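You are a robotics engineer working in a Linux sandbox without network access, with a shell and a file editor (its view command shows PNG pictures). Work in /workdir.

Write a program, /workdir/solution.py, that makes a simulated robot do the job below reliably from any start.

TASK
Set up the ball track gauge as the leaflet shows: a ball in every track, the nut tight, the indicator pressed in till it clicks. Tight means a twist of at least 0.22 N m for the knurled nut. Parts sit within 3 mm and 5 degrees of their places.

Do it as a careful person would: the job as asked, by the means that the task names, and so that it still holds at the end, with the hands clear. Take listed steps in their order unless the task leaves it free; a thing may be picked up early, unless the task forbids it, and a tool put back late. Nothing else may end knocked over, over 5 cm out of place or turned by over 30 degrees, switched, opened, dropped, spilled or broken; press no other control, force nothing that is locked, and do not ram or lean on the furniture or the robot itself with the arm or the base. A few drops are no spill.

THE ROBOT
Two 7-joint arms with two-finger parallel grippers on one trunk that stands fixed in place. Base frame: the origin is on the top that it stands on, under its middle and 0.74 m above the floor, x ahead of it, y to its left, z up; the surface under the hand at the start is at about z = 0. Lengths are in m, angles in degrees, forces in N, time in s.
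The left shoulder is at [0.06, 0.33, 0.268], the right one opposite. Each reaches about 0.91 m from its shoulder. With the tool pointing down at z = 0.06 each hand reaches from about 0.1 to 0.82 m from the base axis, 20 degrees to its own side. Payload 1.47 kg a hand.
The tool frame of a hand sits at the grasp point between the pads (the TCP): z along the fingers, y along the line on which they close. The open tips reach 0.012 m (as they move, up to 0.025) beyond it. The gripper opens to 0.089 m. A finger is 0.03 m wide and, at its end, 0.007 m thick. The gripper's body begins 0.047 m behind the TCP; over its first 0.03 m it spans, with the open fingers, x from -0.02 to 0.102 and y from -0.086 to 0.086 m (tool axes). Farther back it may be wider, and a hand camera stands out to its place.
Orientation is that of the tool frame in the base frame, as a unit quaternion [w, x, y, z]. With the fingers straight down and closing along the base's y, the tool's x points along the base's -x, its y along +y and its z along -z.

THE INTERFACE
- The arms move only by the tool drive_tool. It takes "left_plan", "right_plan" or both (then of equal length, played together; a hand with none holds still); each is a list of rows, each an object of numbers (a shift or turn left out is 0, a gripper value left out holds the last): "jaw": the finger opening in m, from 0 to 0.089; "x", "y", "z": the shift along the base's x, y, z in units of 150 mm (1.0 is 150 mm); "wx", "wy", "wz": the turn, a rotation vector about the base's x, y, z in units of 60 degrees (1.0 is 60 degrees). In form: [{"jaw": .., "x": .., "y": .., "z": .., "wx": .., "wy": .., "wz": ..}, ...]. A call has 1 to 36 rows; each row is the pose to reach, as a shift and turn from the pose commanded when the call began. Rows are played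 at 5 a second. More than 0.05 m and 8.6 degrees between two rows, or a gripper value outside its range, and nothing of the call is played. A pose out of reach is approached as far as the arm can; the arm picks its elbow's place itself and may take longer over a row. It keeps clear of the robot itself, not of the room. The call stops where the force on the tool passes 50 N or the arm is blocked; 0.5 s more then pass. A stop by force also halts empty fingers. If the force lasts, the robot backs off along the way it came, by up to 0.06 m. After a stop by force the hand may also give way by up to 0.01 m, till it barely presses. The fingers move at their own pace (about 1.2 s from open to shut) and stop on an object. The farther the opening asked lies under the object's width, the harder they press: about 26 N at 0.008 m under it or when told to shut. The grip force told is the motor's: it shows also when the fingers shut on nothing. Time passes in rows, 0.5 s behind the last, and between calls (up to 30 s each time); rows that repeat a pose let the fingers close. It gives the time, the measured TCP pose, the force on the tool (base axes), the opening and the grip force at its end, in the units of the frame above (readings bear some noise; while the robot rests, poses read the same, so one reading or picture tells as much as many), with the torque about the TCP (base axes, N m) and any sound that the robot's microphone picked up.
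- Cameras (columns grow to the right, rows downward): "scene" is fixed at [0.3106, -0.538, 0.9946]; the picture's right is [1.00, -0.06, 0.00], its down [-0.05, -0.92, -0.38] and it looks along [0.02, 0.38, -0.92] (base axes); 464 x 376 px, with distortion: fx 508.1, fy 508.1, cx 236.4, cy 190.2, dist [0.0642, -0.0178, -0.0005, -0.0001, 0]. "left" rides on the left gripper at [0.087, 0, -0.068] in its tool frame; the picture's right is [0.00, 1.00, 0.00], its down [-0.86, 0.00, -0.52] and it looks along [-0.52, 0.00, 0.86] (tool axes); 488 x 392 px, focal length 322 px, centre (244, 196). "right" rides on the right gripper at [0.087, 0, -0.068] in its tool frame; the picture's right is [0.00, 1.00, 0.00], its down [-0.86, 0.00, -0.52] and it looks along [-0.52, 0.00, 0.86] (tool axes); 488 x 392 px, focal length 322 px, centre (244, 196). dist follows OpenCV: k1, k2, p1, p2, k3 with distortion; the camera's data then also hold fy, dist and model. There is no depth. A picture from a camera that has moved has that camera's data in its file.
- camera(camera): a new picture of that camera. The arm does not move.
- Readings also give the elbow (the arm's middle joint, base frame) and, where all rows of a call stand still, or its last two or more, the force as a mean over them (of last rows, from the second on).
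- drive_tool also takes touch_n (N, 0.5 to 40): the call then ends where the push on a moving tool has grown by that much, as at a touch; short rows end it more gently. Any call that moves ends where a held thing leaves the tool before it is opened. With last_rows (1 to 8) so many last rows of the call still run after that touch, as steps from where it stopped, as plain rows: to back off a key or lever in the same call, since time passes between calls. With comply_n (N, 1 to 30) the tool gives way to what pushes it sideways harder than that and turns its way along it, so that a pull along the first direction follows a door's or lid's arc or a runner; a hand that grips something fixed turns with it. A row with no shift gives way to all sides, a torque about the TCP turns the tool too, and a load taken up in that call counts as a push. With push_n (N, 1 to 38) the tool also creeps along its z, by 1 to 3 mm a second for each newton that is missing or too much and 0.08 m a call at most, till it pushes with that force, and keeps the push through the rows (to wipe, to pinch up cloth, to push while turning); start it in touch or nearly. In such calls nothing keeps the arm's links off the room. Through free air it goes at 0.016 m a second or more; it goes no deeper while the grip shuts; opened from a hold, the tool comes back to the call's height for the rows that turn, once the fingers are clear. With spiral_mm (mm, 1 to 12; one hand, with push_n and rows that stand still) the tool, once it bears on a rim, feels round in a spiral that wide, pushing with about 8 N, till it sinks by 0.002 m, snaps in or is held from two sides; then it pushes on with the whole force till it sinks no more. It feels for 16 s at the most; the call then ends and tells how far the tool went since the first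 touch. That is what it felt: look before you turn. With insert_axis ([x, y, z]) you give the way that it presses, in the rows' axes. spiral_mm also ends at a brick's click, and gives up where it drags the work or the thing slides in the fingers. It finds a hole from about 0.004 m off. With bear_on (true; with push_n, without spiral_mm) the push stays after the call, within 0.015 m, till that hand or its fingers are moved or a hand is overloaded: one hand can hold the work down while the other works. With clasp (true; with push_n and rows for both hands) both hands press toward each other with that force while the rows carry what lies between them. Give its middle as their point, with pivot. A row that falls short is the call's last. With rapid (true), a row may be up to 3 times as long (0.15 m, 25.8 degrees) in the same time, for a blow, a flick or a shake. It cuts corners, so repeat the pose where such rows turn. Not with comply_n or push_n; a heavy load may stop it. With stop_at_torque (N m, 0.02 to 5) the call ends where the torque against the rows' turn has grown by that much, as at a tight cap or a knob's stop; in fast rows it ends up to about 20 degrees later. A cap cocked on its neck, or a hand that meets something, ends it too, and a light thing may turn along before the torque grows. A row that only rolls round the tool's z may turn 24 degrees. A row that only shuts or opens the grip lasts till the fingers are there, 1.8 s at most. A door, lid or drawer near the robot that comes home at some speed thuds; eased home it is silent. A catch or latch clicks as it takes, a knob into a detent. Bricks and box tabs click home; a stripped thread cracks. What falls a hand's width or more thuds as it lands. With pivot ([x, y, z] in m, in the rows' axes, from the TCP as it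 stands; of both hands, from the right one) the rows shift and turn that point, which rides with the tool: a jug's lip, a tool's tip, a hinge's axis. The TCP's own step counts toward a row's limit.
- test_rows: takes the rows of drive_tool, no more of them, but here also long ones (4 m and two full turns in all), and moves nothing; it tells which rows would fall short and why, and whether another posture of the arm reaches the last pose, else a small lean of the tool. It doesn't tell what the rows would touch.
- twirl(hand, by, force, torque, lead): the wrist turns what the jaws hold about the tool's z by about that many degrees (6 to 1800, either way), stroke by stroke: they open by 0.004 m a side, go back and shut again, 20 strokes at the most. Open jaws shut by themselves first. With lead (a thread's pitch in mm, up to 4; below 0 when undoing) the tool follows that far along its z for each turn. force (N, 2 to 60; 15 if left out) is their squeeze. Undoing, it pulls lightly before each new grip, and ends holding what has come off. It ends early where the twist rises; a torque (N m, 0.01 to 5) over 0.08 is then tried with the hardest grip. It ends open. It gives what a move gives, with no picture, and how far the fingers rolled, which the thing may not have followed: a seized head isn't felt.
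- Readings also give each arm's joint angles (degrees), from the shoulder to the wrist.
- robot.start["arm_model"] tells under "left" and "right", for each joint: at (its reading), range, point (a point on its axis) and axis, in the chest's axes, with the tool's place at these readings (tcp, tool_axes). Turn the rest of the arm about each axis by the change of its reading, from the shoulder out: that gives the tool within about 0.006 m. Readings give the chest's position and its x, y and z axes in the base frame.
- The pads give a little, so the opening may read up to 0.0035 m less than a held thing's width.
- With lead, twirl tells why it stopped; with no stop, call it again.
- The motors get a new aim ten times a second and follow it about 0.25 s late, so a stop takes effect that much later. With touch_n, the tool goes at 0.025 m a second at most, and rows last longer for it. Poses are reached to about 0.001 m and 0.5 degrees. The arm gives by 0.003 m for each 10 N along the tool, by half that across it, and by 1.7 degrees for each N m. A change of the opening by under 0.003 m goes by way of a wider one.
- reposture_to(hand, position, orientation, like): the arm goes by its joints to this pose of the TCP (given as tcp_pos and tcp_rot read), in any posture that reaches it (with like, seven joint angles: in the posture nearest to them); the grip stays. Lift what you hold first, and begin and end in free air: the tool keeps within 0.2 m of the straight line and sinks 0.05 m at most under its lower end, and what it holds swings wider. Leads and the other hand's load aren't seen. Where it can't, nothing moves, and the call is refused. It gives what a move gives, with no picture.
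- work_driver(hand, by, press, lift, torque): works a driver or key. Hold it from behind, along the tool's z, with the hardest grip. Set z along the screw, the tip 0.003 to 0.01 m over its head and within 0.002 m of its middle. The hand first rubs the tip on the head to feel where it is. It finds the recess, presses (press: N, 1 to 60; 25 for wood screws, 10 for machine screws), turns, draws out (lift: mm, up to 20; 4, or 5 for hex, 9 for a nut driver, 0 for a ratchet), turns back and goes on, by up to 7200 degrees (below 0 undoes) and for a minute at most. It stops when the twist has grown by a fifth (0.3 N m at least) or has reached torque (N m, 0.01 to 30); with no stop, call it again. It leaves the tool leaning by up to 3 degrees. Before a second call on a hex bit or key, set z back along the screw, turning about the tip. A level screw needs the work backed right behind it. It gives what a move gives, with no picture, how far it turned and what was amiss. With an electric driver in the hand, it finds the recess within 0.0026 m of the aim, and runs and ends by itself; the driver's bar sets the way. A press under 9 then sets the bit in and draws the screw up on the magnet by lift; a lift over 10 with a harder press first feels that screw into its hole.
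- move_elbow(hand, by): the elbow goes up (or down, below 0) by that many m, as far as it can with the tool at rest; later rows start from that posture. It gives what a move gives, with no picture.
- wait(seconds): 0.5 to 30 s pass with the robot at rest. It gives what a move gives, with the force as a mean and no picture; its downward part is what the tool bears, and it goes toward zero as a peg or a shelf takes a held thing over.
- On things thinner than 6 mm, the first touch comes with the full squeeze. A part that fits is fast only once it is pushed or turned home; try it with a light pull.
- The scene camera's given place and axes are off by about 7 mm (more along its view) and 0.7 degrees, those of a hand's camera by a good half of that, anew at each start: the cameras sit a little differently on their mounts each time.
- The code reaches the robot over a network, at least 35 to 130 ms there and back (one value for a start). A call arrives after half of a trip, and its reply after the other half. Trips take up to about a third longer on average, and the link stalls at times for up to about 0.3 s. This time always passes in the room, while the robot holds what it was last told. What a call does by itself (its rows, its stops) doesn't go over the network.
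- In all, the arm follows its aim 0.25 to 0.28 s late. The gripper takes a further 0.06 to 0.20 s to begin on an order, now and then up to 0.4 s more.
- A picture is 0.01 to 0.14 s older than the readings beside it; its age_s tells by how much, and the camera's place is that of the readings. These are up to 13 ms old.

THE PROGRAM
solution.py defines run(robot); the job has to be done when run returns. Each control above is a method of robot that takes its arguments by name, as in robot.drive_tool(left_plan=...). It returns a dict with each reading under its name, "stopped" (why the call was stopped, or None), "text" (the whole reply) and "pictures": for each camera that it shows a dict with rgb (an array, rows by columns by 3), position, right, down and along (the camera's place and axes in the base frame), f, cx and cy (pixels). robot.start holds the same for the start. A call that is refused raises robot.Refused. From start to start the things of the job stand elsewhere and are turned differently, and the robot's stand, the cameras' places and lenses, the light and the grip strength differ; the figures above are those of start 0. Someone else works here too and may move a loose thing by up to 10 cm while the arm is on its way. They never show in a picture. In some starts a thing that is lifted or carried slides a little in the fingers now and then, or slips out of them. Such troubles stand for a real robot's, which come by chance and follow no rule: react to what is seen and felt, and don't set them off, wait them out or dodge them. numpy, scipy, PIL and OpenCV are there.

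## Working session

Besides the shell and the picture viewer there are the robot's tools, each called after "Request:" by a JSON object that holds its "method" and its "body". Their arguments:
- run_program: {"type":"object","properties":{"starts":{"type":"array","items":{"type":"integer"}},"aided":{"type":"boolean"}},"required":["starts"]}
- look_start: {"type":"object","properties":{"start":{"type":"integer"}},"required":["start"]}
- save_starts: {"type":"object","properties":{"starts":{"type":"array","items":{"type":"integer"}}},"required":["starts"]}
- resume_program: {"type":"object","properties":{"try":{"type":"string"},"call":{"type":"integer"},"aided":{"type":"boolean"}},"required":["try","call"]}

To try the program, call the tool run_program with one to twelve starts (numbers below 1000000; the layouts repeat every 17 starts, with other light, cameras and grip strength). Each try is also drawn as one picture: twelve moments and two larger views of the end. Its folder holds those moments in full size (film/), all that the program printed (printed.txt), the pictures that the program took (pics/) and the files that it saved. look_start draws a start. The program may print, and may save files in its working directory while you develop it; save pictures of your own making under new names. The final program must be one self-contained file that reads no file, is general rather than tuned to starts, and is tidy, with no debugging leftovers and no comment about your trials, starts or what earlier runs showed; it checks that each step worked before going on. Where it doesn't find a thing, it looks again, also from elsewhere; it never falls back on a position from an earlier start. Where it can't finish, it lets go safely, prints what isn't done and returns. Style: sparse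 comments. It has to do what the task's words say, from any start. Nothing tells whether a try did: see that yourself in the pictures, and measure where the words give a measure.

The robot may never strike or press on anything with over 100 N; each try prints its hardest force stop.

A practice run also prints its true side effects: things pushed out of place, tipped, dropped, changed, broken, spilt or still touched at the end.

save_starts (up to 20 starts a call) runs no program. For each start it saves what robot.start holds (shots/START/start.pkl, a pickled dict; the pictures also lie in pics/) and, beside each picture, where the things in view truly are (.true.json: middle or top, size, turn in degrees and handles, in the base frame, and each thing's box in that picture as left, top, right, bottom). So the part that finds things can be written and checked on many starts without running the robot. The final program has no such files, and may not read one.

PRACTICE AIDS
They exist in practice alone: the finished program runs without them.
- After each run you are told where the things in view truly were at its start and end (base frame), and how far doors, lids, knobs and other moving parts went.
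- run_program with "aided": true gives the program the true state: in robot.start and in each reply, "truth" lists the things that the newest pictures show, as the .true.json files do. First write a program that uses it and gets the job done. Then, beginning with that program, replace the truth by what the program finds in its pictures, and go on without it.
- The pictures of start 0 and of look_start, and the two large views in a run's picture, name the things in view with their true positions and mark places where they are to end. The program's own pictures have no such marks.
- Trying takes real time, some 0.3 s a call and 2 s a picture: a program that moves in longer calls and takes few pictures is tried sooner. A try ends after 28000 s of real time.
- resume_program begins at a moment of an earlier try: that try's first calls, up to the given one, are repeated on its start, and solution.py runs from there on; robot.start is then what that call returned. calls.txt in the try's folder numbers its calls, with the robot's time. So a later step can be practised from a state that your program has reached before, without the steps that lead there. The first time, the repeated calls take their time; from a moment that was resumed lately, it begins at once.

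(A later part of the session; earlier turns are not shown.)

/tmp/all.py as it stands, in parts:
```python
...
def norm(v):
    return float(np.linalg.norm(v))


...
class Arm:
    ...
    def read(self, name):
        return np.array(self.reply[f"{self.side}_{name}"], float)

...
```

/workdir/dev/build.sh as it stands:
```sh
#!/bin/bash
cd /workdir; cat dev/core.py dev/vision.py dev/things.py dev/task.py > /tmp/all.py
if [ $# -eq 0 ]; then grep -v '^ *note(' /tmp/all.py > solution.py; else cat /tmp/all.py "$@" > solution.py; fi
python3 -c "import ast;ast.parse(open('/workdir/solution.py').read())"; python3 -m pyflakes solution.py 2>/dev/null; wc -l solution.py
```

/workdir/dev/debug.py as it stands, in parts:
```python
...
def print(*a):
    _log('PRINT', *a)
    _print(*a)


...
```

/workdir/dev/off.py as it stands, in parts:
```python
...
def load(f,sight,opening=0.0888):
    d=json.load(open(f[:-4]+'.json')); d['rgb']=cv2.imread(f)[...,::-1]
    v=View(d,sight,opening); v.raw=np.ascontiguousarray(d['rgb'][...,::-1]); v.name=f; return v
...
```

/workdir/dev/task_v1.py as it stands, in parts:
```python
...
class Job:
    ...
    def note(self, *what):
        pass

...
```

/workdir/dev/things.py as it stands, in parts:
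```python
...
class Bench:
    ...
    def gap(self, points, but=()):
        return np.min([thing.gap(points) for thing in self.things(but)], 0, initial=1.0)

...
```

```bash
cd /workdir; sed -n 1,340p dev/task.py
```

```text
class Setback(Trouble):
    """A step went wrong in a way that another try may mend."""


BODY = np.vstack([[[x, y, z] for x in np.linspace(-0.02, 0.104, 9) for y in (-0.03, -0.01, 0.01, 0.03) for z in (-0.047, -0.09)],
                  loop((0.04, 0.055), -0.12, 8), *(loop(0.055, z, 8) for z in (-0.18, -0.24, -0.30))])


def slant_of(axis):
    """The tool's pitch at which this axis of its frame points up."""
    return np.degrees(np.arctan2(-axis[0], -axis[2]))


def hand_points(opening):
    """Points on the fingers, the gripper's body, the camera and the wrist, in the tool frame."""
    sections = np.concatenate([finger_sections(opening, side)[:4, None] for side in (-1, 1)], 1)
    fingers = np.concatenate([a + (b - a) * t for a, b in zip(sections, sections[1:]) for t in (0, 0.33, 0.67)])
    return np.vstack([fingers.reshape(-1, 3), BODY])


class Hand(Arm):
    """An arm with what it holds; it keeps clear of the things on the bench."""

    def __init__(self, robot, side, bench):
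        super().__init__(robot, side)
        self.bench, self.held, self.hold, self.grip, self.taken_from = bench, None, None, None, None

    def moving_points(self, opening):
        if self.held is None:
            return hand_points(opening)
        return np.vstack([hand_points(opening), self.hold[0] + self.held.shell() @ self.hold[1].T])

    def clearance(self, poses, opening, but=()):
        points = self.moving_points(opening)
        points = np.concatenate([p + points @ R.T for p, R in poses])
        return float(np.min(self.bench.gap(points, (self.held, self.bench.mast, *but))))

    def wrist(self, p, R):
        """About where the wrist joint is at a tool pose."""
        return p - 0.247 * R[:, 2] - 0.076 * turn(swing(-UP, R[:, 2])) @ spoke(self.heading(p))

    def strain(self, p, R):
        """How awkward a pose is: the tool leaning, the wrist rolled far or close to the arm's foot."""
        roll = abs(self.polar(p, R)[3] - 180)
        wrist = (p - 0.25 * R[:, 2] - self.base) @ spoke(self.heading(p))
        return norm(swing(-UP, R[:, 2])) / 20 + roll / 90 + 30 * (roll > 156) + 60 * max(0.0, 0.225 - wrist)

    def crowding(self, pose, openings, but):
        """The cost of being near things, the table and the mast; infinite in touch."""
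        p, R = pose
        joint = self.wrist(p, R)
        room = min(*(self.clearance([pose], opening, but) for opening in openings), p[2] + (BODY @ R[2]).min(),
                   min(joint[2], self.bench.gap(joint[None], (self.held, self.bench.mast, *but))[0]) - 0.06)
        mast = self.bench.mast.gap(p + hand_points(max(openings)) @ R.T).min()
        return 300 * max(0.0, 0.010 - room) + 200 * max(0.0, 0.005 - mast) if room > 0.001 else np.inf

    def go(self, p, R, jaw=None):
        """Up, across and down, no higher than it takes to clear everything. False if the pose is out of reach."""
        opening = max(self.opening, jaw or 0.0)
        depth = -min((self.moving_points(opening) @ axes[2]).min() for axes in (self.R, R))
        for height in np.array([0.058, 0.08, 0.102, 0.125, 0.16, 0.22, 0.30]) + depth:
            up, over = (at_height(self.p, max(self.p[2], height)), self.R), (at_height(p, max(p[2], height)), R)
            if self.clearance([up] + self.path([over], 0.015, up), opening) > 0.011:
                break
        poses = self.path([up], 0.025) + [up] if up[0][2] > self.p[2] + 0.002 else []
        poses += self.path([over], 0.03 if self.held else 0.04, up)
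        poses += [over] + self.path([(p, R)], 0.02, over) if over[0][2] > p[2] + 0.002 else []
        arrived = self.play(poses + [(p, R)] * 2, jaw)
        self.check_hold()
        if self.reply["stopped"]:
            raise Setback("the arm was stopped on its way")
        return arrived

    def park(self):
        heading, radius, height = (-45, 0.22, 0.64) if self.side == "left" else (-30, 0.26, 0.32)
        place = self.base + radius * spoke(heading) + height * UP
        if norm(self.p - place) > 0.05:
            self.move(at_height(self.p, max(self.p[2], 0.22)), step=0.025, rest=0)
            self.move(place, upright(heading + 180), rest=0)

    def unwind(self):
        """Takes the wrist from its starting roll, which may be near either stop, toward the middle of its range."""
        axis, angle = np.array(self.robot.start["arm_model"][self.side]["axis"][6]), self.read("joint angles")[6]
        self.play([(self.p, turn(-axis * angle * t) @ self.R) for t in np.arange(1, 8) * 0.045])
        if abs(self.read("joint angles")[2]) > 25:
            self.take(self.robot.move_elbow(hand=self.side, by=0.2))

    def straighten(self):
        """Joints 1 and 3 can wind up against each other; with the upper arm plumb they turn back and the tool hardly moves."""
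        if abs(self.read("joint angles")[2]) > 40:
            poses = [(self.base + 0.45 * spoke(heading) + 0.2 * UP, upright(heading + 180)) for heading in range(-20, 71, 15)]
            self.go(*max(poses, key=lambda pose: self.clearance([pose], 0.089)))
            q = self.read("joint angles")
            like = [(q[0] + q[2] + 180) % 360 - 180, q[1] * spoke(q[2])[0], 0.0, q[3], 0.0, abs(q[5]), 0.0]
            with suppress(self.robot.Refused):
                self.take(self.robot.reposture_to(hand=self.side, position=self.pos.tolist(),
                                                  orientation=self.read("tcp_rot").tolist(), like=[float(a) for a in like]))
            note("straightened", q, self.read("joint angles"))
            self.sync()

    def close_on(self, part, grip):
        """True if the fingers find the part's width; they square it up between them."""
        width = self.set_jaw(0.0)
        note("closed", part.name, width * 1e3, grip.width * 1e3)
        if not -0.0045 < width - grip.width < 0.003:
            self.set_jaw(grip.opening)
            return False
        R = self.rot.T @ part.R
        middle = (self.rot.T @ (part.world(UP * grip.tips) - self.pos)) * [1, 0, 1]
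        R = turn(swing(R[:, 2], R[:, 2] * [1, 0, 1])) @ R
        self.held, self.grip, self.hold = part, grip, (middle - R[:, 2] * grip.tips, R)
        return True

    def check_hold(self):
        part = self.held
        if part is not None:
            part.pos, part.R = self.pos + self.rot @ self.hold[0], self.rot @ self.hold[1]
            if self.opening < self.grip.width - 0.006 or "left the tool" in self.reply["text"]:
                self.held, part.astray = None, True
                raise Setback(f"the {part.name} slipped out of the fingers")

    def let_go(self, play=0.012):
        self.held = None
        self.set_jaw(self.grip.width + play)

    def put_back(self):
        part, (p, R) = self.held, self.taken_from
        self.go(p + UP * 0.025, R)
        self.move(p, step=0.005, touch_n=3)
        self.check_hold()
        self.let_go()
        part.astray = True

    def pose_for(self, foot, yaw):
        """The tool pose that has the held part upright with its foot at this point."""
        R = upright(yaw, slant_of(self.hold[1][:, 2]))
        return foot - R @ self.hold[0], R

    def easiest(self, options, but):
        """Of (cost, opening, pose, choice), the choice whose pose the arm reaches best with room round the hand."""
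        options = [(cost + self.strain(*pose), *rest, pose) for cost, pose, *rest in options]
        roomy = []
        for cost, openings, choice, pose in sorted(options, key=lambda option: option[0]):
            if cost > 30 or (len(roomy) > 30 and cost > min(option[0] for option in roomy)):
                break
            cost += self.crowding(pose, openings, but)
            if cost < 30:
                roomy.append((cost, choice, pose))
        for _, choice, (p, R) in sorted(roomy, key=lambda option: option[0])[:40]:
            if self.reaches([(at_height(p, 0.15), R), (p, R)]):
                return choice
        return None

    def choose_grasp(self, part, failed):
        """A grip and tool axes unlike those that have failed: one to mount the part in, or else one to right it with."""
        options = []
        for grip in part.grips:
            axis = grip.end * part.R[:, 2]
            frame = turn(UP * bearing(axis + 1e-3 * spoke(self.heading(part.pos)))) @ turn([0, norm(swing(UP, axis + 1e-9)), 0])
            for lean in np.outer((0, 7, 14, 20, 26, 35, 45, 55, 65, 78, 90), (1, -1)).ravel()[1:]:
                for R in (frame @ upright(roll, lean) for roll in range(0, 360, 15)):
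                    if R[2, 2] < -0.6 and abs(R[2, 1]) < 0.35:
                        slant = slant_of(part.R[:, 2] @ R)
                        righting = 9 + max(0, -56 - slant, slant - 30) / 8 - 60 * grip.width
                        cost = abs(slant) / 20 if part.mounts(grip, slant) else righting
                        cost += 3 * sum(norm(turn_of(R @ old.T)) < 25 for old in failed)
                        options.append((cost, (part.grasp_point(grip, R), R), (grip.width, grip.opening), (grip, R)))
        choice = self.easiest(options, (part,))
        if choice is None:
            part.astray = True
            raise Setback(f"the {part.name} lies where the hand can't get at it")
        return choice

    def choose_bed(self):
        """The tool pose that lays the held part on a free spot, as near upright as the wrist can swing it."""
        axis, points = self.hold[1][:, 2], self.moving_points(self.grip.width)
        pitches = {tilt: slant_of(axis) - np.copysign(tilt, slant_of(axis)) for tilt in self.held.rests}
        for tilt in sorted(pitches, key=lambda tilt: tilt + 50 * (pitches[tilt] < -57)):
            options = []
            for heading, radius, roll in product(range(-20, 71, 10), (0.24, 0.29, 0.34, 0.40, 0.46), (180, 60, 300, 25, 335)):
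                R, spot = upright(heading + roll, pitches[tilt]), self.base + radius * spoke(heading)
                pose, top = (at_height(spot, -(points @ R[2]).min()), R), R @ axis
                room = self.bench.gap(np.array([spot, spot + 0.12 * at_height(top, 0.0)]) + UP * 0.01, (self.held,)).min()
                if -80 < pitches[tilt] < 37 and room > 0.045 and norm((self.wrist(*pose) - self.base)[:2]) < 0.53:
                    cost = 60 * max(0.0, 0.1 - room) + 15 * max(0.0, 0.34 - radius) - 2 * top @ spoke(heading)
                    options.append((cost, pose, (self.grip.opening,), pose))
            choice = self.easiest(options, ())
            if choice is not None:
                return choice
        self.put_back()
        raise Setback("there is no room to turn the part upright")

    def lay_down(self):
        """The wrist swings from and back to straight down over the spot, which keeps the elbow up."""
        part, (p, R) = self.held, self.choose_bed()
        note("bed", self.polar(p, R), slant_of(self.hold[1][:, 2]))
        plumb = at_height(p, 0.14), turn(swing(R[:, 2], -UP)) @ R
        self.go(*plumb)
        try:
            self.go(p + UP * 0.012, R)
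            touched = not self.move(p - UP * 0.008, step=0.004, touch_n=2)
            self.check_hold()
            note("laid", part, part.R[:, 2], touched, self.read("joint angles"))
            if touched:
                self.let_go()
                part.astray = True
        finally:
            self.move(at_height(self.p, 0.09), step=0.01, rest=0)
            self.move(*plumb)
        if not touched:
            self.put_back()

    def choose_yaw(self, foot):
        """The way to face when setting the held part down on the gauge."""
        yaws = self.heading(foot) + np.arange(30, 331, 30)
        yaw = self.easiest([(0.0, self.pose_for(foot, yaw), (self.grip.opening,), yaw) for yaw in yaws], self.bench.assembly())
        if yaw is None:
            self.lay_down()
            raise Setback("the part can't be brought to the post in this grasp")
        return yaw


SWEEP = ((-10, 0.275), (32, 0.32), (62, 0.42), (92, 0.28), (60, 0.58), (10, 0.48), (-50, 0.30))


class Eyes:
    """Finds and measures things with the hand's camera."""

    def __init__(self, hand):
        self.hand, self.bench, self.sight = hand, hand.bench, Sight()
        self.latest, self.gauge_view, self.overviews = None, None, []

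    def look(self):
        view = View(self.hand.robot.camera(camera="right")["pictures"]["right"], self.sight, self.hand.opening)
        view.hide_behind(self.bench.mast)
        view.hide_behind(self.bench.leaflet)
        self.latest = view
        return view

    def look_at(self, target, distance, roll=180.0, pitch=-31.1):
        """Takes a picture of the target from as near as there is room for the hand."""
        poses = [self.hand.aim_camera(target, distance + back, roll, slant)
                 for back in np.arange(0.0, 0.3, 0.03) for slant in (pitch, -31.1)]
        self.hand.go(*next((pose for pose in poses if self.hand.clearance([pose], 0.085) > 0.02), poses[-1]), jaw=0.085)
        return self.look()

    def sweep_view(self, heading, radius):
        return self.look_at(self.hand.base + radius * spoke(heading), 0.48)

    def confirm(self, thing, views, enough=0.8):
        """Measures a thing that is about where it is thought to be; it keeps its pose if it isn't there."""
        old, oblong = (thing.pos, thing.R), len(thing.turns) > 1
        strength = align(thing, views, grid(np.zeros(3), 0.014, 0.001))
        edges = fit(thing, views, (0.01, 0.01, 0, 0, 0, 5 * oblong), reaches=(5, 4, 2.5, 2) if oblong else (3, 2))
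        note("confirm", thing, strength, edges)
        if strength + edges < enough:
            thing.pos, thing.R = old
            return False
        self.bench.follow(thing)
        return True

    def spot(self, thing, views, centre, half):
        """Looks for the thing within half of centre; it keeps its pose if it isn't there."""
        old, step = (thing.pos, thing.R), min(np.abs(thing.outer[:, 0]).max() / 7, 0.015)
        places = grid(at_height(centre, thing.level), half, step)
        places = places[self.bench.gap(at_height(places, 0.004), self.bench.company(thing)) > 0.005]
        contrast = search(thing, views, places, thing.turns)
        note("spot", thing, contrast)
        if contrast > 0.4:
            if len(thing.turns) > 1:
                search(thing, views, grid(thing.pos, 1.5 * step, step / 3), [turn(UP * yaw) @ thing.R for yaw in range(-6, 7, 2)])
                thing.R = turn(UP * 180.0 * (old[0] is not None and thing.R[:, 0] @ old[1][:, 0] < 0)) @ thing.R
            if self.confirm(thing, views, 1.35 - contrast):
                return True
        thing.pos, thing.R = old
        return False

    def survey(self):
        bench, middle = self.bench, self.hand.base + 0.3 * spoke(35)
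        self.overviews = views = [self.sweep_view(*aim) for aim in SWEEP[:4]]
        self.sight.learn_tint(views)
        for thing in (bench.leaflet, bench.gauge, bench.stand, bench.cone, bench.cover, bench.indicator, bench.nut):
            while not self.spot(thing, views, middle, 0.45):
                if len(views) == len(SWEEP):
                    raise Trouble(f"the {thing.name} is nowhere to be seen")
                views.append(self.sweep_view(*SWEEP[len(views)]))
            if thing is bench.leaflet:
                for view in views:
                    view.hide_behind(thing)
            elif thing is bench.gauge:
                self.measure_gauge(views)
            elif thing is bench.indicator:
                search(bench.block, views, np.array([at_height(thing.pos, 0.0)]), bench.block.turns)
        for view in views:
            view.hide(bench.gauge.world(np.vstack([loop(0.04, 0.03), loop(0.022, 0.11)])), 3)
            for ball in bench.balls:
                view.hide(ball.world(ball.shell()), 5)

    def measure_gauge(self, far_views):
        """Views from several sides give both the gauge's pose and the way the camera sits on its mount."""
        gauge = self.bench.gauge
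        views = [self.look_at(gauge.world(UP * 0.03), *aim) for aim in ((0.22, 255, 0), (0.22, 105, 0), (0.26, 180, -12))]
        edges = fit(gauge, views + far_views, (0.01, 0.01, 0, 0, 0, 3), camera_spread=(0.004,) * 3 + (0.5,) * 3,
                    reaches=(16, 12, 8, 5, 3, 2, 2))
        note("gauge", gauge, edges, self.sight.offset * [1e3, 1e3, 1e3, 1, 1, 1])
        if edges < 0.4:
            raise Trouble("the gauge could not be measured")
        self.sight.slack, self.gauge_view = 4, self.latest
        spots = np.array([[self.bench.track(angle + flip, 0.032, RING_TOP) for angle in TRACKS] for flip in (0, 180)])
        darkness = np.nanmean([view.sample("dark", spots) for view in views], (0, 2))
        gauge.R = turn(UP * 180.0 * darkness.argmax()) @ gauge.R
        self.bench.follow(gauge)

    def find(self, thing):
        """Looks round the thing's last place, then over the whole table."""
        last = at_height(thing.pos, 0.0)
        if self.spot(thing, [self.look_at(last, 0.36, pitch=-10)], last, 0.16):
            return
        for aim in SWEEP:
            if self.spot(thing, [self.sweep_view(*aim)], self.hand.base + aim[1] * spoke(aim[0]), 0.36):
                return
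        raise Trouble(f"the {thing.name} is nowhere to be seen")

    def examine(self, part, place):
        """Looks at a place from three sides; gives how well the part fits there, and its middle and axes."""
        views = [self.look_at(place, 0.24, roll, 0) for roll in (110, 180, 250)]
        return max((self.best_pose(part, place, views, turns) for turns in part.tumbles), key=first)

    def best_pose(self, part, place, views, turns):
        """Matches the part in each view, slides it along the line of sight till the other views agree, and fits it."""
        shifts, guesses, poses = grid(np.zeros(3), 0.026, 0.001), [], []
        for view in views:
            found = []
            for R in turns:
                part.lay(place, R)
                found.append((align(part, [view], shifts, 1), part.middle, R))
            for _, middle, R in heapq.nlargest(4, found, key=first):
                part.lay(middle, R)
```

```bash
cd /workdir; sed -n 340,650p dev/task.py; cat dev/lg.sh dev/show.py dev/x3.py
```

```text
                part.lay(middle, R)
                slides = (view.eye - middle) * ((np.arange(0.005, 0.11, 0.001) - middle[2]) / (view.eye - middle)[2])[:, None]
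                scores = match(part, views, slides, 1) - 15 * self.bench.misfit(part, slides)
                guesses.append((scores.max(), middle + slides[scores.argmax()], R))
        for _, middle, R in heapq.nlargest(5, guesses, key=first):
            part.lay(middle, R)
            edges = fit(part, views, part.leeway, R, reaches=(5, 4, 3, 2, 2))
            hue = np.ma.masked_invalid([view.sample(part.hue, part.world(part.inner)) for view in views]).clip(0, 1).mean() or 0.0
            doubt = 60 * max(0.0, self.bench.misfit(part, np.zeros((1, 3)))[0] - 0.0012) + max(0.0, 0.5 - hue)
            poses.append((edges - doubt, part.middle, part.R))
        return max(poses, key=first)

    def likely_places(self, part, last):
        """Weighted places: the part's last one, at once if that was on the table, and where most is new in retaken pictures."""
        tried, clues = [], [(1.0, self.bench.landing(last, at_height(last, 0.0)))]
        if last[2] < 0.055:
            tried.append(clues[0][1])
            yield clues[0]
        for old in [self.gauge_view, *self.overviews]:
            self.hand.go(old.tool_p, old.tool_R, jaw=0.085)
            clues += [(weight, self.bench.landing(old.eye, spot)) for weight, spot in self.look().changes(old, part.hue)]
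        note("clues", *[f"{weight:.2f} {place * 1e3}" for weight, place in sorted(clues, key=first)[::-1][:6]])
        for weight, place in heapq.nlargest(7, clues, key=first):
            if weight > 0.05 and all(norm((place - other)[:2]) > 0.015 for other in tried):
                tried.append(place)
                yield weight, place

    def locate(self, part):
        """Finds a part that has been moved, laid down or has fallen."""
        best, part.pos = (part.proof, part.middle, part.R), None
        for weight, place in self.likely_places(part, best[1]):
            score, middle, R = self.examine(part, place)
            best, part.pos = max(best, (score + 0.05 * min(weight, 2.0), middle, R), key=first), None
            note("examined", place * 1e3, float(score), middle * 1e3, R[:, 2])
            if best[0] > part.proof + 0.1:
                break
        part.lay(*best[1:])
        note("located", part)
        if best[0] <= part.proof:
            raise Setback(f"the {part.name} is nowhere to be seen")
        part.astray = False

    def see_tracks(self):
        """The colours where each track's ball would show, and on the gauge round them; the post hides no track."""
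        gauge, ball = self.bench.gauge, Ball(None)
        roll = 120 + (bearing(gauge.R[:, 0]) + 30 - self.hand.heading(gauge.pos)) % 120
        view, discs = self.look_at(gauge.world(UP * RING_TOP), 0.20, roll, -12), []
        for angle in TRACKS:
            ball.pos = self.bench.track(angle)
            discs.append(ball.world(np.vstack([ball.disc(view.eye, 0.0017 * k, 6 * k) for k in (1, 2, 3)])))
        around = gauge.world(np.vstack([loop(0.038, RING_TOP, 48), loop(0.016, 0.046, 24), loop((0.058, 0.048), 0.017, 48)]))
        return view.colours(np.array(discs)), view.colours(around)

    def empty_tracks(self, bare):
        """The tracks that still look as they did on the bare ring."""
        tracks, around = (now - then for now, then in zip(self.see_tracks(), bare))
        change = np.nanmedian(np.linalg.norm(tracks - np.nanmedian(around, 0), axis=-1), 1)
        note("tracks", change)
        return [angle for angle, amount in zip(TRACKS, change) if not amount > 0.35]

    def on_post(self, part):
        """Whether the part shows at its place on the gauge."""
        seat = self.bench.gauge.world(UP * part.seat)
        part.pos, part.R = seat, np.eye(3)
        edges = fit(part, [self.look_at(part.world(UP * part.top), 0.19, pitch=-5)], (0.0005, 0.0005, 0.003, 0, 0, 0))
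        note("on post", part, edges, (part.pos - seat) * 1e3)
        part.pos, part.astray = seat, edges < 0.45
        return not part.astray


class Job:
    def __init__(self, robot):
        self.robot, self.bench = robot, Bench()
        self.hand, self.idle_hand = Hand(robot, "right", self.bench), Hand(robot, "left", self.bench)
        self.eyes, self.bench.other_arm.pos = Eyes(self.hand), self.idle_hand.base
        self.failed_grasps = []

    def sight(self, part):
        """Measures the part, or the stand that it sits on, from where the hand is."""
        thing = self.bench.stand if part.pedestal is not None else part
        if not self.eyes.confirm(thing, [self.eyes.look()]):
            part.astray = True
            raise Setback(f"the {part.name} is not where it was")

    def look_for(self, part):
        if part.pedestal is not None:
            self.eyes.find(self.bench.stand)
            part.astray = False
        else:
            if norm((part.pos - self.bench.block.pos)[:2]) < 0.005:
                with suppress(Trouble):
                    self.eyes.find(self.bench.block)
            self.eyes.locate(part)

    def reach_for(self, part, grip, R):
        """Brings the open fingers round the part, looking on the way and when there."""
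        hand, p = self.hand, part.grasp_point(grip, R)
        rise = UP - R[:, 1] * R[2, 1]
        hand.go(p + rise * max(0.092 - p[2], 0.035), R, grip.opening)
        self.sight(part)
        for _ in range(3):
            p = part.grasp_point(grip, R)
            if hand.clearance([(p, R)], grip.opening, (part,)) < 0:
                raise Setback(f"there is no room for this grasp of the {part.name}")
            if not hand.play(hand.path([(p + rise * (hand.p[2] - p[2]), R), (p, R)], 0.005) + [(p, R)], touch_n=4):
                self.failed_grasps.append(R)
                hand.move(hand.p + rise * 0.02, step=0.01)
                self.sight(part)
                raise Setback(f"the hand did not get down to the {part.name}")
            hand.settle()
            if R[2, 0] < -0.4:  # the camera is too low to judge distances
                break
            self.sight(part)
            miss = (part.grasp_point(grip, R) - hand.pos) @ R
            note("miss", miss * 1e3)
            if abs(miss[0]) < 0.002 and abs(miss[1]) < 0.0015:
                break

    def pick(self, part):
        hand = self.hand
        if hand.held is part:
            return
        if part.astray:
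            self.look_for(part)
        hand.straighten()
        grip, R = hand.choose_grasp(part, self.failed_grasps)
        note("grasp", part.name, grip.end, hand.polar(part.pos, R), hand.read("joint angles"))
        self.reach_for(part, grip, R)
        part.pedestal = None
        if not hand.close_on(part, grip):
            part.astray = True
            self.failed_grasps.append(R)
            raise Setback(f"the fingers did not close on the {part.name}")
        hand.taken_from, self.failed_grasps = (hand.pos, R), []
        hand.move(hand.p + UP * 0.02, step=0.005, rest=0)
        hand.check_hold()

    def fetch(self, part):
        """Picks the part up by its top; one that has toppled is first righted in stages on the table."""
        for _ in range(5):
            self.pick(part)
            if part.mounts(self.hand.grip, slant_of(self.hand.hold[1][:, 2])):
                return
            self.hand.lay_down()
        raise Setback(f"the {part.name} could not be turned upright")

    def insert(self, push, seat):
        """Feels the held part onto the post, and down until its foot is at the seat's height."""
        hand, part, gauge = self.hand, self.hand.held, self.bench.gauge
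        yaw = hand.choose_yaw(gauge.world(UP * seat))
        for spiral in (3, 5, 7):
            hand.go(*hand.pose_for(gauge.world(UP * (POST_TOP + 0.016)), yaw))
            hand.move(*hand.pose_for(gauge.world(UP * (POST_TOP + 0.006)), yaw), touch_n=4)
            hand.settle()
            hand.check_hold()
            hand.heard = ""
            for _ in range(2):
                hand.play([(hand.p, hand.R)] * 2, push_n=push, spiral_mm=spiral, insert_axis=[0, 0, -1])
                hand.check_hold()
                note("inserted", part, (part.pos - gauge.world(UP * seat)) * 1e3, hand.heard)
                if part.pos[2] < seat + 0.006 or "snap" in hand.heard:
                    return
                if part.pos[2] > POST_TOP - 0.006:
                    break
            self.lift_off()
        hand.lay_down()
        raise Setback(f"the {part.name} did not go down the post")

    def lift_off(self):
        self.hand.move(self.hand.p + UP * (POST_TOP + 0.016 - self.hand.held.pos[2]), step=0.005, touch_n=10)
        self.hand.check_hold()

    def release(self, part):
        """Lets go of a part on the post, and looks whether it is there."""
        self.hand.let_go()
        self.hand.move(self.hand.p + UP * 0.04, step=0.01, rest=0)
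        if not self.eyes.on_post(part):
            raise Setback(f"the {part.name} doesn't show on the post")
        self.eyes.gauge_view = self.eyes.latest

    def mount(self, part):
        self.fetch(part)
        self.insert(10, part.seat)
        self.release(part)

    def load_track(self, ball, angle):
        hand, track = self.hand, self.bench.track(angle)
        self.pick(ball)
        heading = hand.heading(track)
        R = upright(heading + 90 + (bearing(track - self.bench.gauge.pos) - heading - 90) % 180)
        middle = hand.hold[0] + hand.hold[1][:, 2] * BALL_RADIUS
        p = at_height(track - R @ middle, 0.0505 + tip_reach(hand.grip.width))
        hand.go(p + UP * 0.025, R)
        hand.move(p, step=0.005, touch_n=3)
        hand.settle()
        hand.check_hold()
        hand.let_go(0.006)
        hand.move(hand.p + UP * 0.03, step=0.01, rest=0)

    def fill_tracks(self):
        bare, empty, waiting = self.eyes.see_tracks(), list(TRACKS), list(self.bench.balls)

        def next_ball():
            ball = waiting[0]
            try:
                self.load_track(ball, empty[0])
            except Setback as setback:
                if not ball.astray:
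                    raise
                print(setback)
            empty[:], ball.astray = self.eyes.empty_tracks(bare), True
            if len(empty) >= len(waiting):
                raise Setback("the ball is not in a track")
            waiting.pop(0).pos, self.eyes.gauge_view = None, self.eyes.latest

        while waiting:
            self.attempt(next_ball)

    def screw_on(self, nut):
        hand, thread = self.hand, nut.seat + 0.004
        self.fetch(nut)
        self.insert(8, thread)
        if nut.pos[2] < thread - 0.0035:
            self.lift_off()
            hand.lay_down()
            raise Setback("the nut did not meet the thread")
        hand.let_go()
        nut.pos, nut.R = self.bench.gauge.world(UP * thread), np.eye(3)
        self.tighten(nut)
        self.release(nut)

    def tighten(self, nut):
        hand, R = self.hand, upright(self.hand.heading(nut.pos) + 180)
        p = nut.grasp_point(hand.grip, R) + UP * 0.002
        for _ in range(2):
            hand.move(hand.p + UP * 0.04, step=0.01, rest=0)
            hand.go(p + UP * 0.025, R, hand.grip.width + 0.010)
            hand.move(p, step=0.005, touch_n=4)
            hand.settle()
            for _ in range(3):
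                hand.take(self.robot.twirl(hand="right", by=900, force=15, torque=NUT_TORQUE, lead=1.0))
                hand.sync()
                if "rose to the torque" in str(hand.reply["stopped"]):
                    return
                if hand.reply["stopped"]:
                    break
        raise Trouble("the nut did not come tight")

    def press_in(self, indicator):
        hand = self.hand
        self.fetch(indicator)
        self.insert(6, indicator.seat)
        for push in (12, 20):
            if "snap" not in hand.heard:
                hand.play([(hand.p, hand.R)] * 5, push_n=push, insert_axis=[0, 0, -1])
                hand.check_hold()
        if "snap" not in hand.heard:
            self.lift_off()
            hand.lay_down()
            raise Setback("the indicator did not click")
        self.release(indicator)

    def attempt(self, step, *arguments):
        for _ in range(12):
            try:
                return step(*arguments)
            except Setback as setback:
                print(f"{setback}; trying again")
        raise Trouble("it kept going wrong")

    def get_ready(self):
        self.idle_hand.unwind()
        self.idle_hand.park()
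        self.hand.unwind()
        self.eyes.survey()

    def withdraw(self):
        try:
            if self.hand.held is not None:
                self.hand.put_back()
        except Setback as setback:
            print(setback)
            self.hand.let_go()
        self.hand.park()

    def work(self):
        bench = self.bench
        steps = [("finding the parts", self.get_ready), ("the cone", self.attempt, self.mount, bench.cone),
                 ("the balls", self.fill_tracks), ("the cover", self.attempt, self.mount, bench.cover),
                 ("the nut", self.attempt, self.screw_on, bench.nut), ("the indicator", self.attempt, self.press_in, bench.indicator)]
        try:
            while steps:
                steps[0][1](*steps[0][2:])
                steps.pop(0)
            print("The gauge is set up.")
        except (Trouble, self.robot.Refused) as trouble:
            print(f"Stopped because {trouble}. Not done: {', '.join(step[0] for step in steps)}.")
        self.withdraw()


def run(robot):
    Job(robot).work()
#!/bin/bash
sed -n "${2:-1},${3:-\$}p" /workdir/runs/$1/log.txt | sed -E 's/ +/ /g; s/\[ /[/g; s/ \]/]/g; s/([0-9]{2,})\.[0-9]*/\1/g; s/drive_tool/dt/; s/out of reach, approached as far as the arm can/OOR/; s/the arm would meet the robot.s body/SELF/; s/the push on the tool had grown by/push/; s/stopped in row/STOP/' | cut -c1-${W:-210}
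exec(open('/workdir/dev/off.py').read())
ims=[]
for a in sys.argv[2:]:
    run,idx=a.split(':'); R=rec(run+'/' if False else run)
    for i in map(int,idx.split(',')):
        im=(255*(view_of(R[i]).raw/255.)**.8).astype(np.uint8)
        ims.append(label(im,f"{run} {i} {'/'.join(R[i]['tag'].split('/')[-4:-1])}"))
tile(ims,int(sys.argv[1]))


# forced drops during the carry: DROPS lists the parts, each let go once
DROPS = list(globals().get('DROP_LIST', ['cone', 'ball', 'cover', 'nut', 'indicator']))
_rng = np.random.default_rng(int(time.time() * 1000) % 100000)
_go = Hand.go


def _drop_go(self, p, R, jaw=None):
    part = self.held
    if part is None or part.name not in DROPS or self.side == 'left':
        return _go(self, p, R, jaw)
    DROPS.remove(part.name)
    t = _rng.uniform(*globals().get('DROP_T', (0.0, 0.9)))
    tilt = _rng.choice(globals().get('DROP_TILT', [0, 0, 30, 50])) * (part.name != 'ball')
    spot = self.p + (p - self.p) * t
    spot[2] = min(p[2] + 0.01, self.p[2] + 0.05 + 0.1 * t) if norm((spot - p)[:2]) > 0.06 else p[2] + 0.005
    Rs = [upright(self.heading(spot) + roll, -tilt) for roll in _rng.permutation([90, 135, 225, 270])]
    Rs = [r for r in Rs if self.clearance([(spot, r)], 0.06) > 0.012 and self.strain(spot, r) < 5] if tilt else []
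    _go(self, spot, Rs[0] if Rs else self.R)
    self.held, part.astray = None, True
    self.set_jaw(0.075)
    self.move(self.p + UP * 0.02)
    _print('X drop', part.name, 't%.1f' % t, 'tilt', tilt if Rs else 0)
    raise Setback('dropped')


Hand.go = _drop_go
```

```bash
cd /workdir; cp dev/task.py dev/task_v4.py; python3 - <<'EOF'
p='dev/task.py'
s=open(p).read()
s=s.replace("""        note("clues", *[f"{weight:.2f} {place * 1e3}" for weight, place in sorted(clues, key=first)[::-1][:6]])
""","""        clues = [clue for clue in clues if norm((clue[1] - self.hand.base)[:2]) > 0.115 and self.bench.mast.gap(clue[1]) > 0.01]
        note("clues", *[f"{weight:.2f} {place * 1e3}" for weight, place in sorted(clues, key=first)[::-1][:6]])
""")
s=s.replace("""        except (Trouble, self.robot.Refused) as trouble:
""","""        except Exception as trouble:
""")
open(p,'w').write(s)
EOF
dev/build.sh dev/debug.py; grep -n "examined\|clues" runs/*031*/log.txt runs/031*/*/log.txt 2>/dev/null | head -5; ls runs | tail; python3 - <<'EOF'
import glob,json,numpy as np
for d in sorted(glob.glob('/workdir/shots/*'),key=lambda d:int(d.split('/')[-1]))[:20]:
    f=glob.glob(d+'/pics/*scene*.true.json')
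    if not f: print(d); continue
    T=json.load(open(f[0])); T=T['things'] if isinstance(T,dict) else T
    out=[]
    for t in T:
        if 'ball' == t['name'].split()[-1]: continue
        c=np.array(t.get('centre') or t.get('middle') or t.get('top'))
        out.append(f"{t['name'][:9]}:{np.hypot(c[0]-0.06,c[1]+0.33):.2f}")
    print(d.split('/')[-1], int(d.split('/')[-1])%17, ' '.join(out))
EOF
```

```text
1326 solution.py
runs/031_start24/log.txt:26: 114.2 c43 v12 examined [ 372.93 -447.26   14.97] 0.81 [ 373.36 -446.97   26.63] [ 1.   0.1 -0. ]
runs/031_start24/log.txt:41: 167.7 c68 v17 examined [ 451.85 -465.51   14.94] 0.76 [ 449.94 -465.41   19.42] [ 0.87  0.08 -0.49]
runs/031_start24/log.txt:51: 218.0 c88 v21 examined [ 534.31 -329.71   14.9 ] 0.85 [ 525.46 -329.61   22.96] [ 0. -0.  1.]
runs/031_start24/log.txt:60: 265.3 c109 v28 clues 6.02 [ 540.29 -329.58   14.39] 5.62 [ 551.28 -333.95   14.41] 1.00 [ 475.86 -254.02   14.98] 0.22 [-297.49   68.77   14.41] 0.20 [-300.    179.24   14.41] 0.06 [ 354.5  -154.72   50.92]
runs/031_start24/log.txt:61: 279.9 c115 v31 examined [ 540.29 -329.58   14.39] 0.85 [ 543.31 -328.11   22.87] [-0.  0.  1.]
029_start25
029_start27
029_start33
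030_start23
030_start27
030_start28
030_start31
031_start24
031_start29
031_start32
0 0 gauge con:0.34 ball cove:0.48 knurled n:0.29 round ind:0.42 leaflet:0.58 indicator:0.42 ball stan:0.36
1 1 gauge con:0.26 ball cove:0.42 knurled n:0.16 round ind:0.43 leaflet:0.60 ball stan:0.30 indicator:0.43
2 2 gauge con:0.25 ball cove:0.41 knurled n:0.29 round ind:0.30 leaflet:0.54
3 3 gauge con:0.19 ball cove:0.43 knurled n:0.22 round ind:0.37 ball stan:0.28 leaflet:0.60 indicator:0.37
4 4 ball cove:0.43 knurled n:0.26 round ind:0.39 leaflet:0.60 indicator:0.39 ball stan:0.32
5 5 ball cove:0.52 round ind:0.26 leaflet:0.54 indicator:0.26 ball stan:0.18
6 6 ball cove:0.54 knurled n:0.47 round ind:0.31 leaflet:0.49 ball stan:0.22 indicator:0.31
7 7 gauge con:0.16 ball cove:0.42 knurled n:0.28 round ind:0.47 leaflet:0.62 indicator:0.47 ball stan:0.26
8 8 gauge con:0.32 ball cove:0.54 knurled n:0.41 round ind:0.30 leaflet:0.49
9 9 gauge con:0.22 ball cove:0.39 knurled n:0.41 round ind:0.30 leaflet:0.51
10 10 gauge con:0.17 ball cove:0.41 knurled n:0.29 round ind:0.47 ball stan:0.29 leaflet:0.60 indicator:0.47
11 11 gauge con:0.18 ball cove:0.36 round ind:0.46 leaflet:0.60 ball stan:0.26 indicator:0.46
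12 12 gauge con:0.24 ball cove:0.45 knurled n:0.33 round ind:0.45 leaflet:0.61 ball stan:0.25 indicator:0.45
13 13 gauge con:0.32 ball cove:0.43 knurled n:0.40 round ind:0.35 leaflet:0.51
14 14 gauge con:0.26 ball cove:0.54 knurled n:0.40 round ind:0.31 leaflet:0.50 ball stan:0.22
15 15 gauge con:0.21 ball cove:0.50 knurled n:0.39 round ind:0.31 leaflet:0.54 indicator:0.31 ball stan:0.18
16 16 gauge con:0.21 ball cove:0.56 knurled n:0.42 round ind:0.39 leaflet:0.59 indicator:0.39 ball stan:0.19
100 15 gauge con:0.21 ball cove:0.50 knurled n:0.39 round ind:0.31 leaflet:0.54 indicator:0.31
101 16 gauge con:0.21 ball cove:0.56 knurled n:0.42 round ind:0.39 leaflet:0.59 ball stan:0.19 indicator:0.39
102 0 gauge con:0.34 ball cove:0.48 knurled n:0.29 round ind:0.42 leaflet:0.58 ball stan:0.36 indicator:0.42
```

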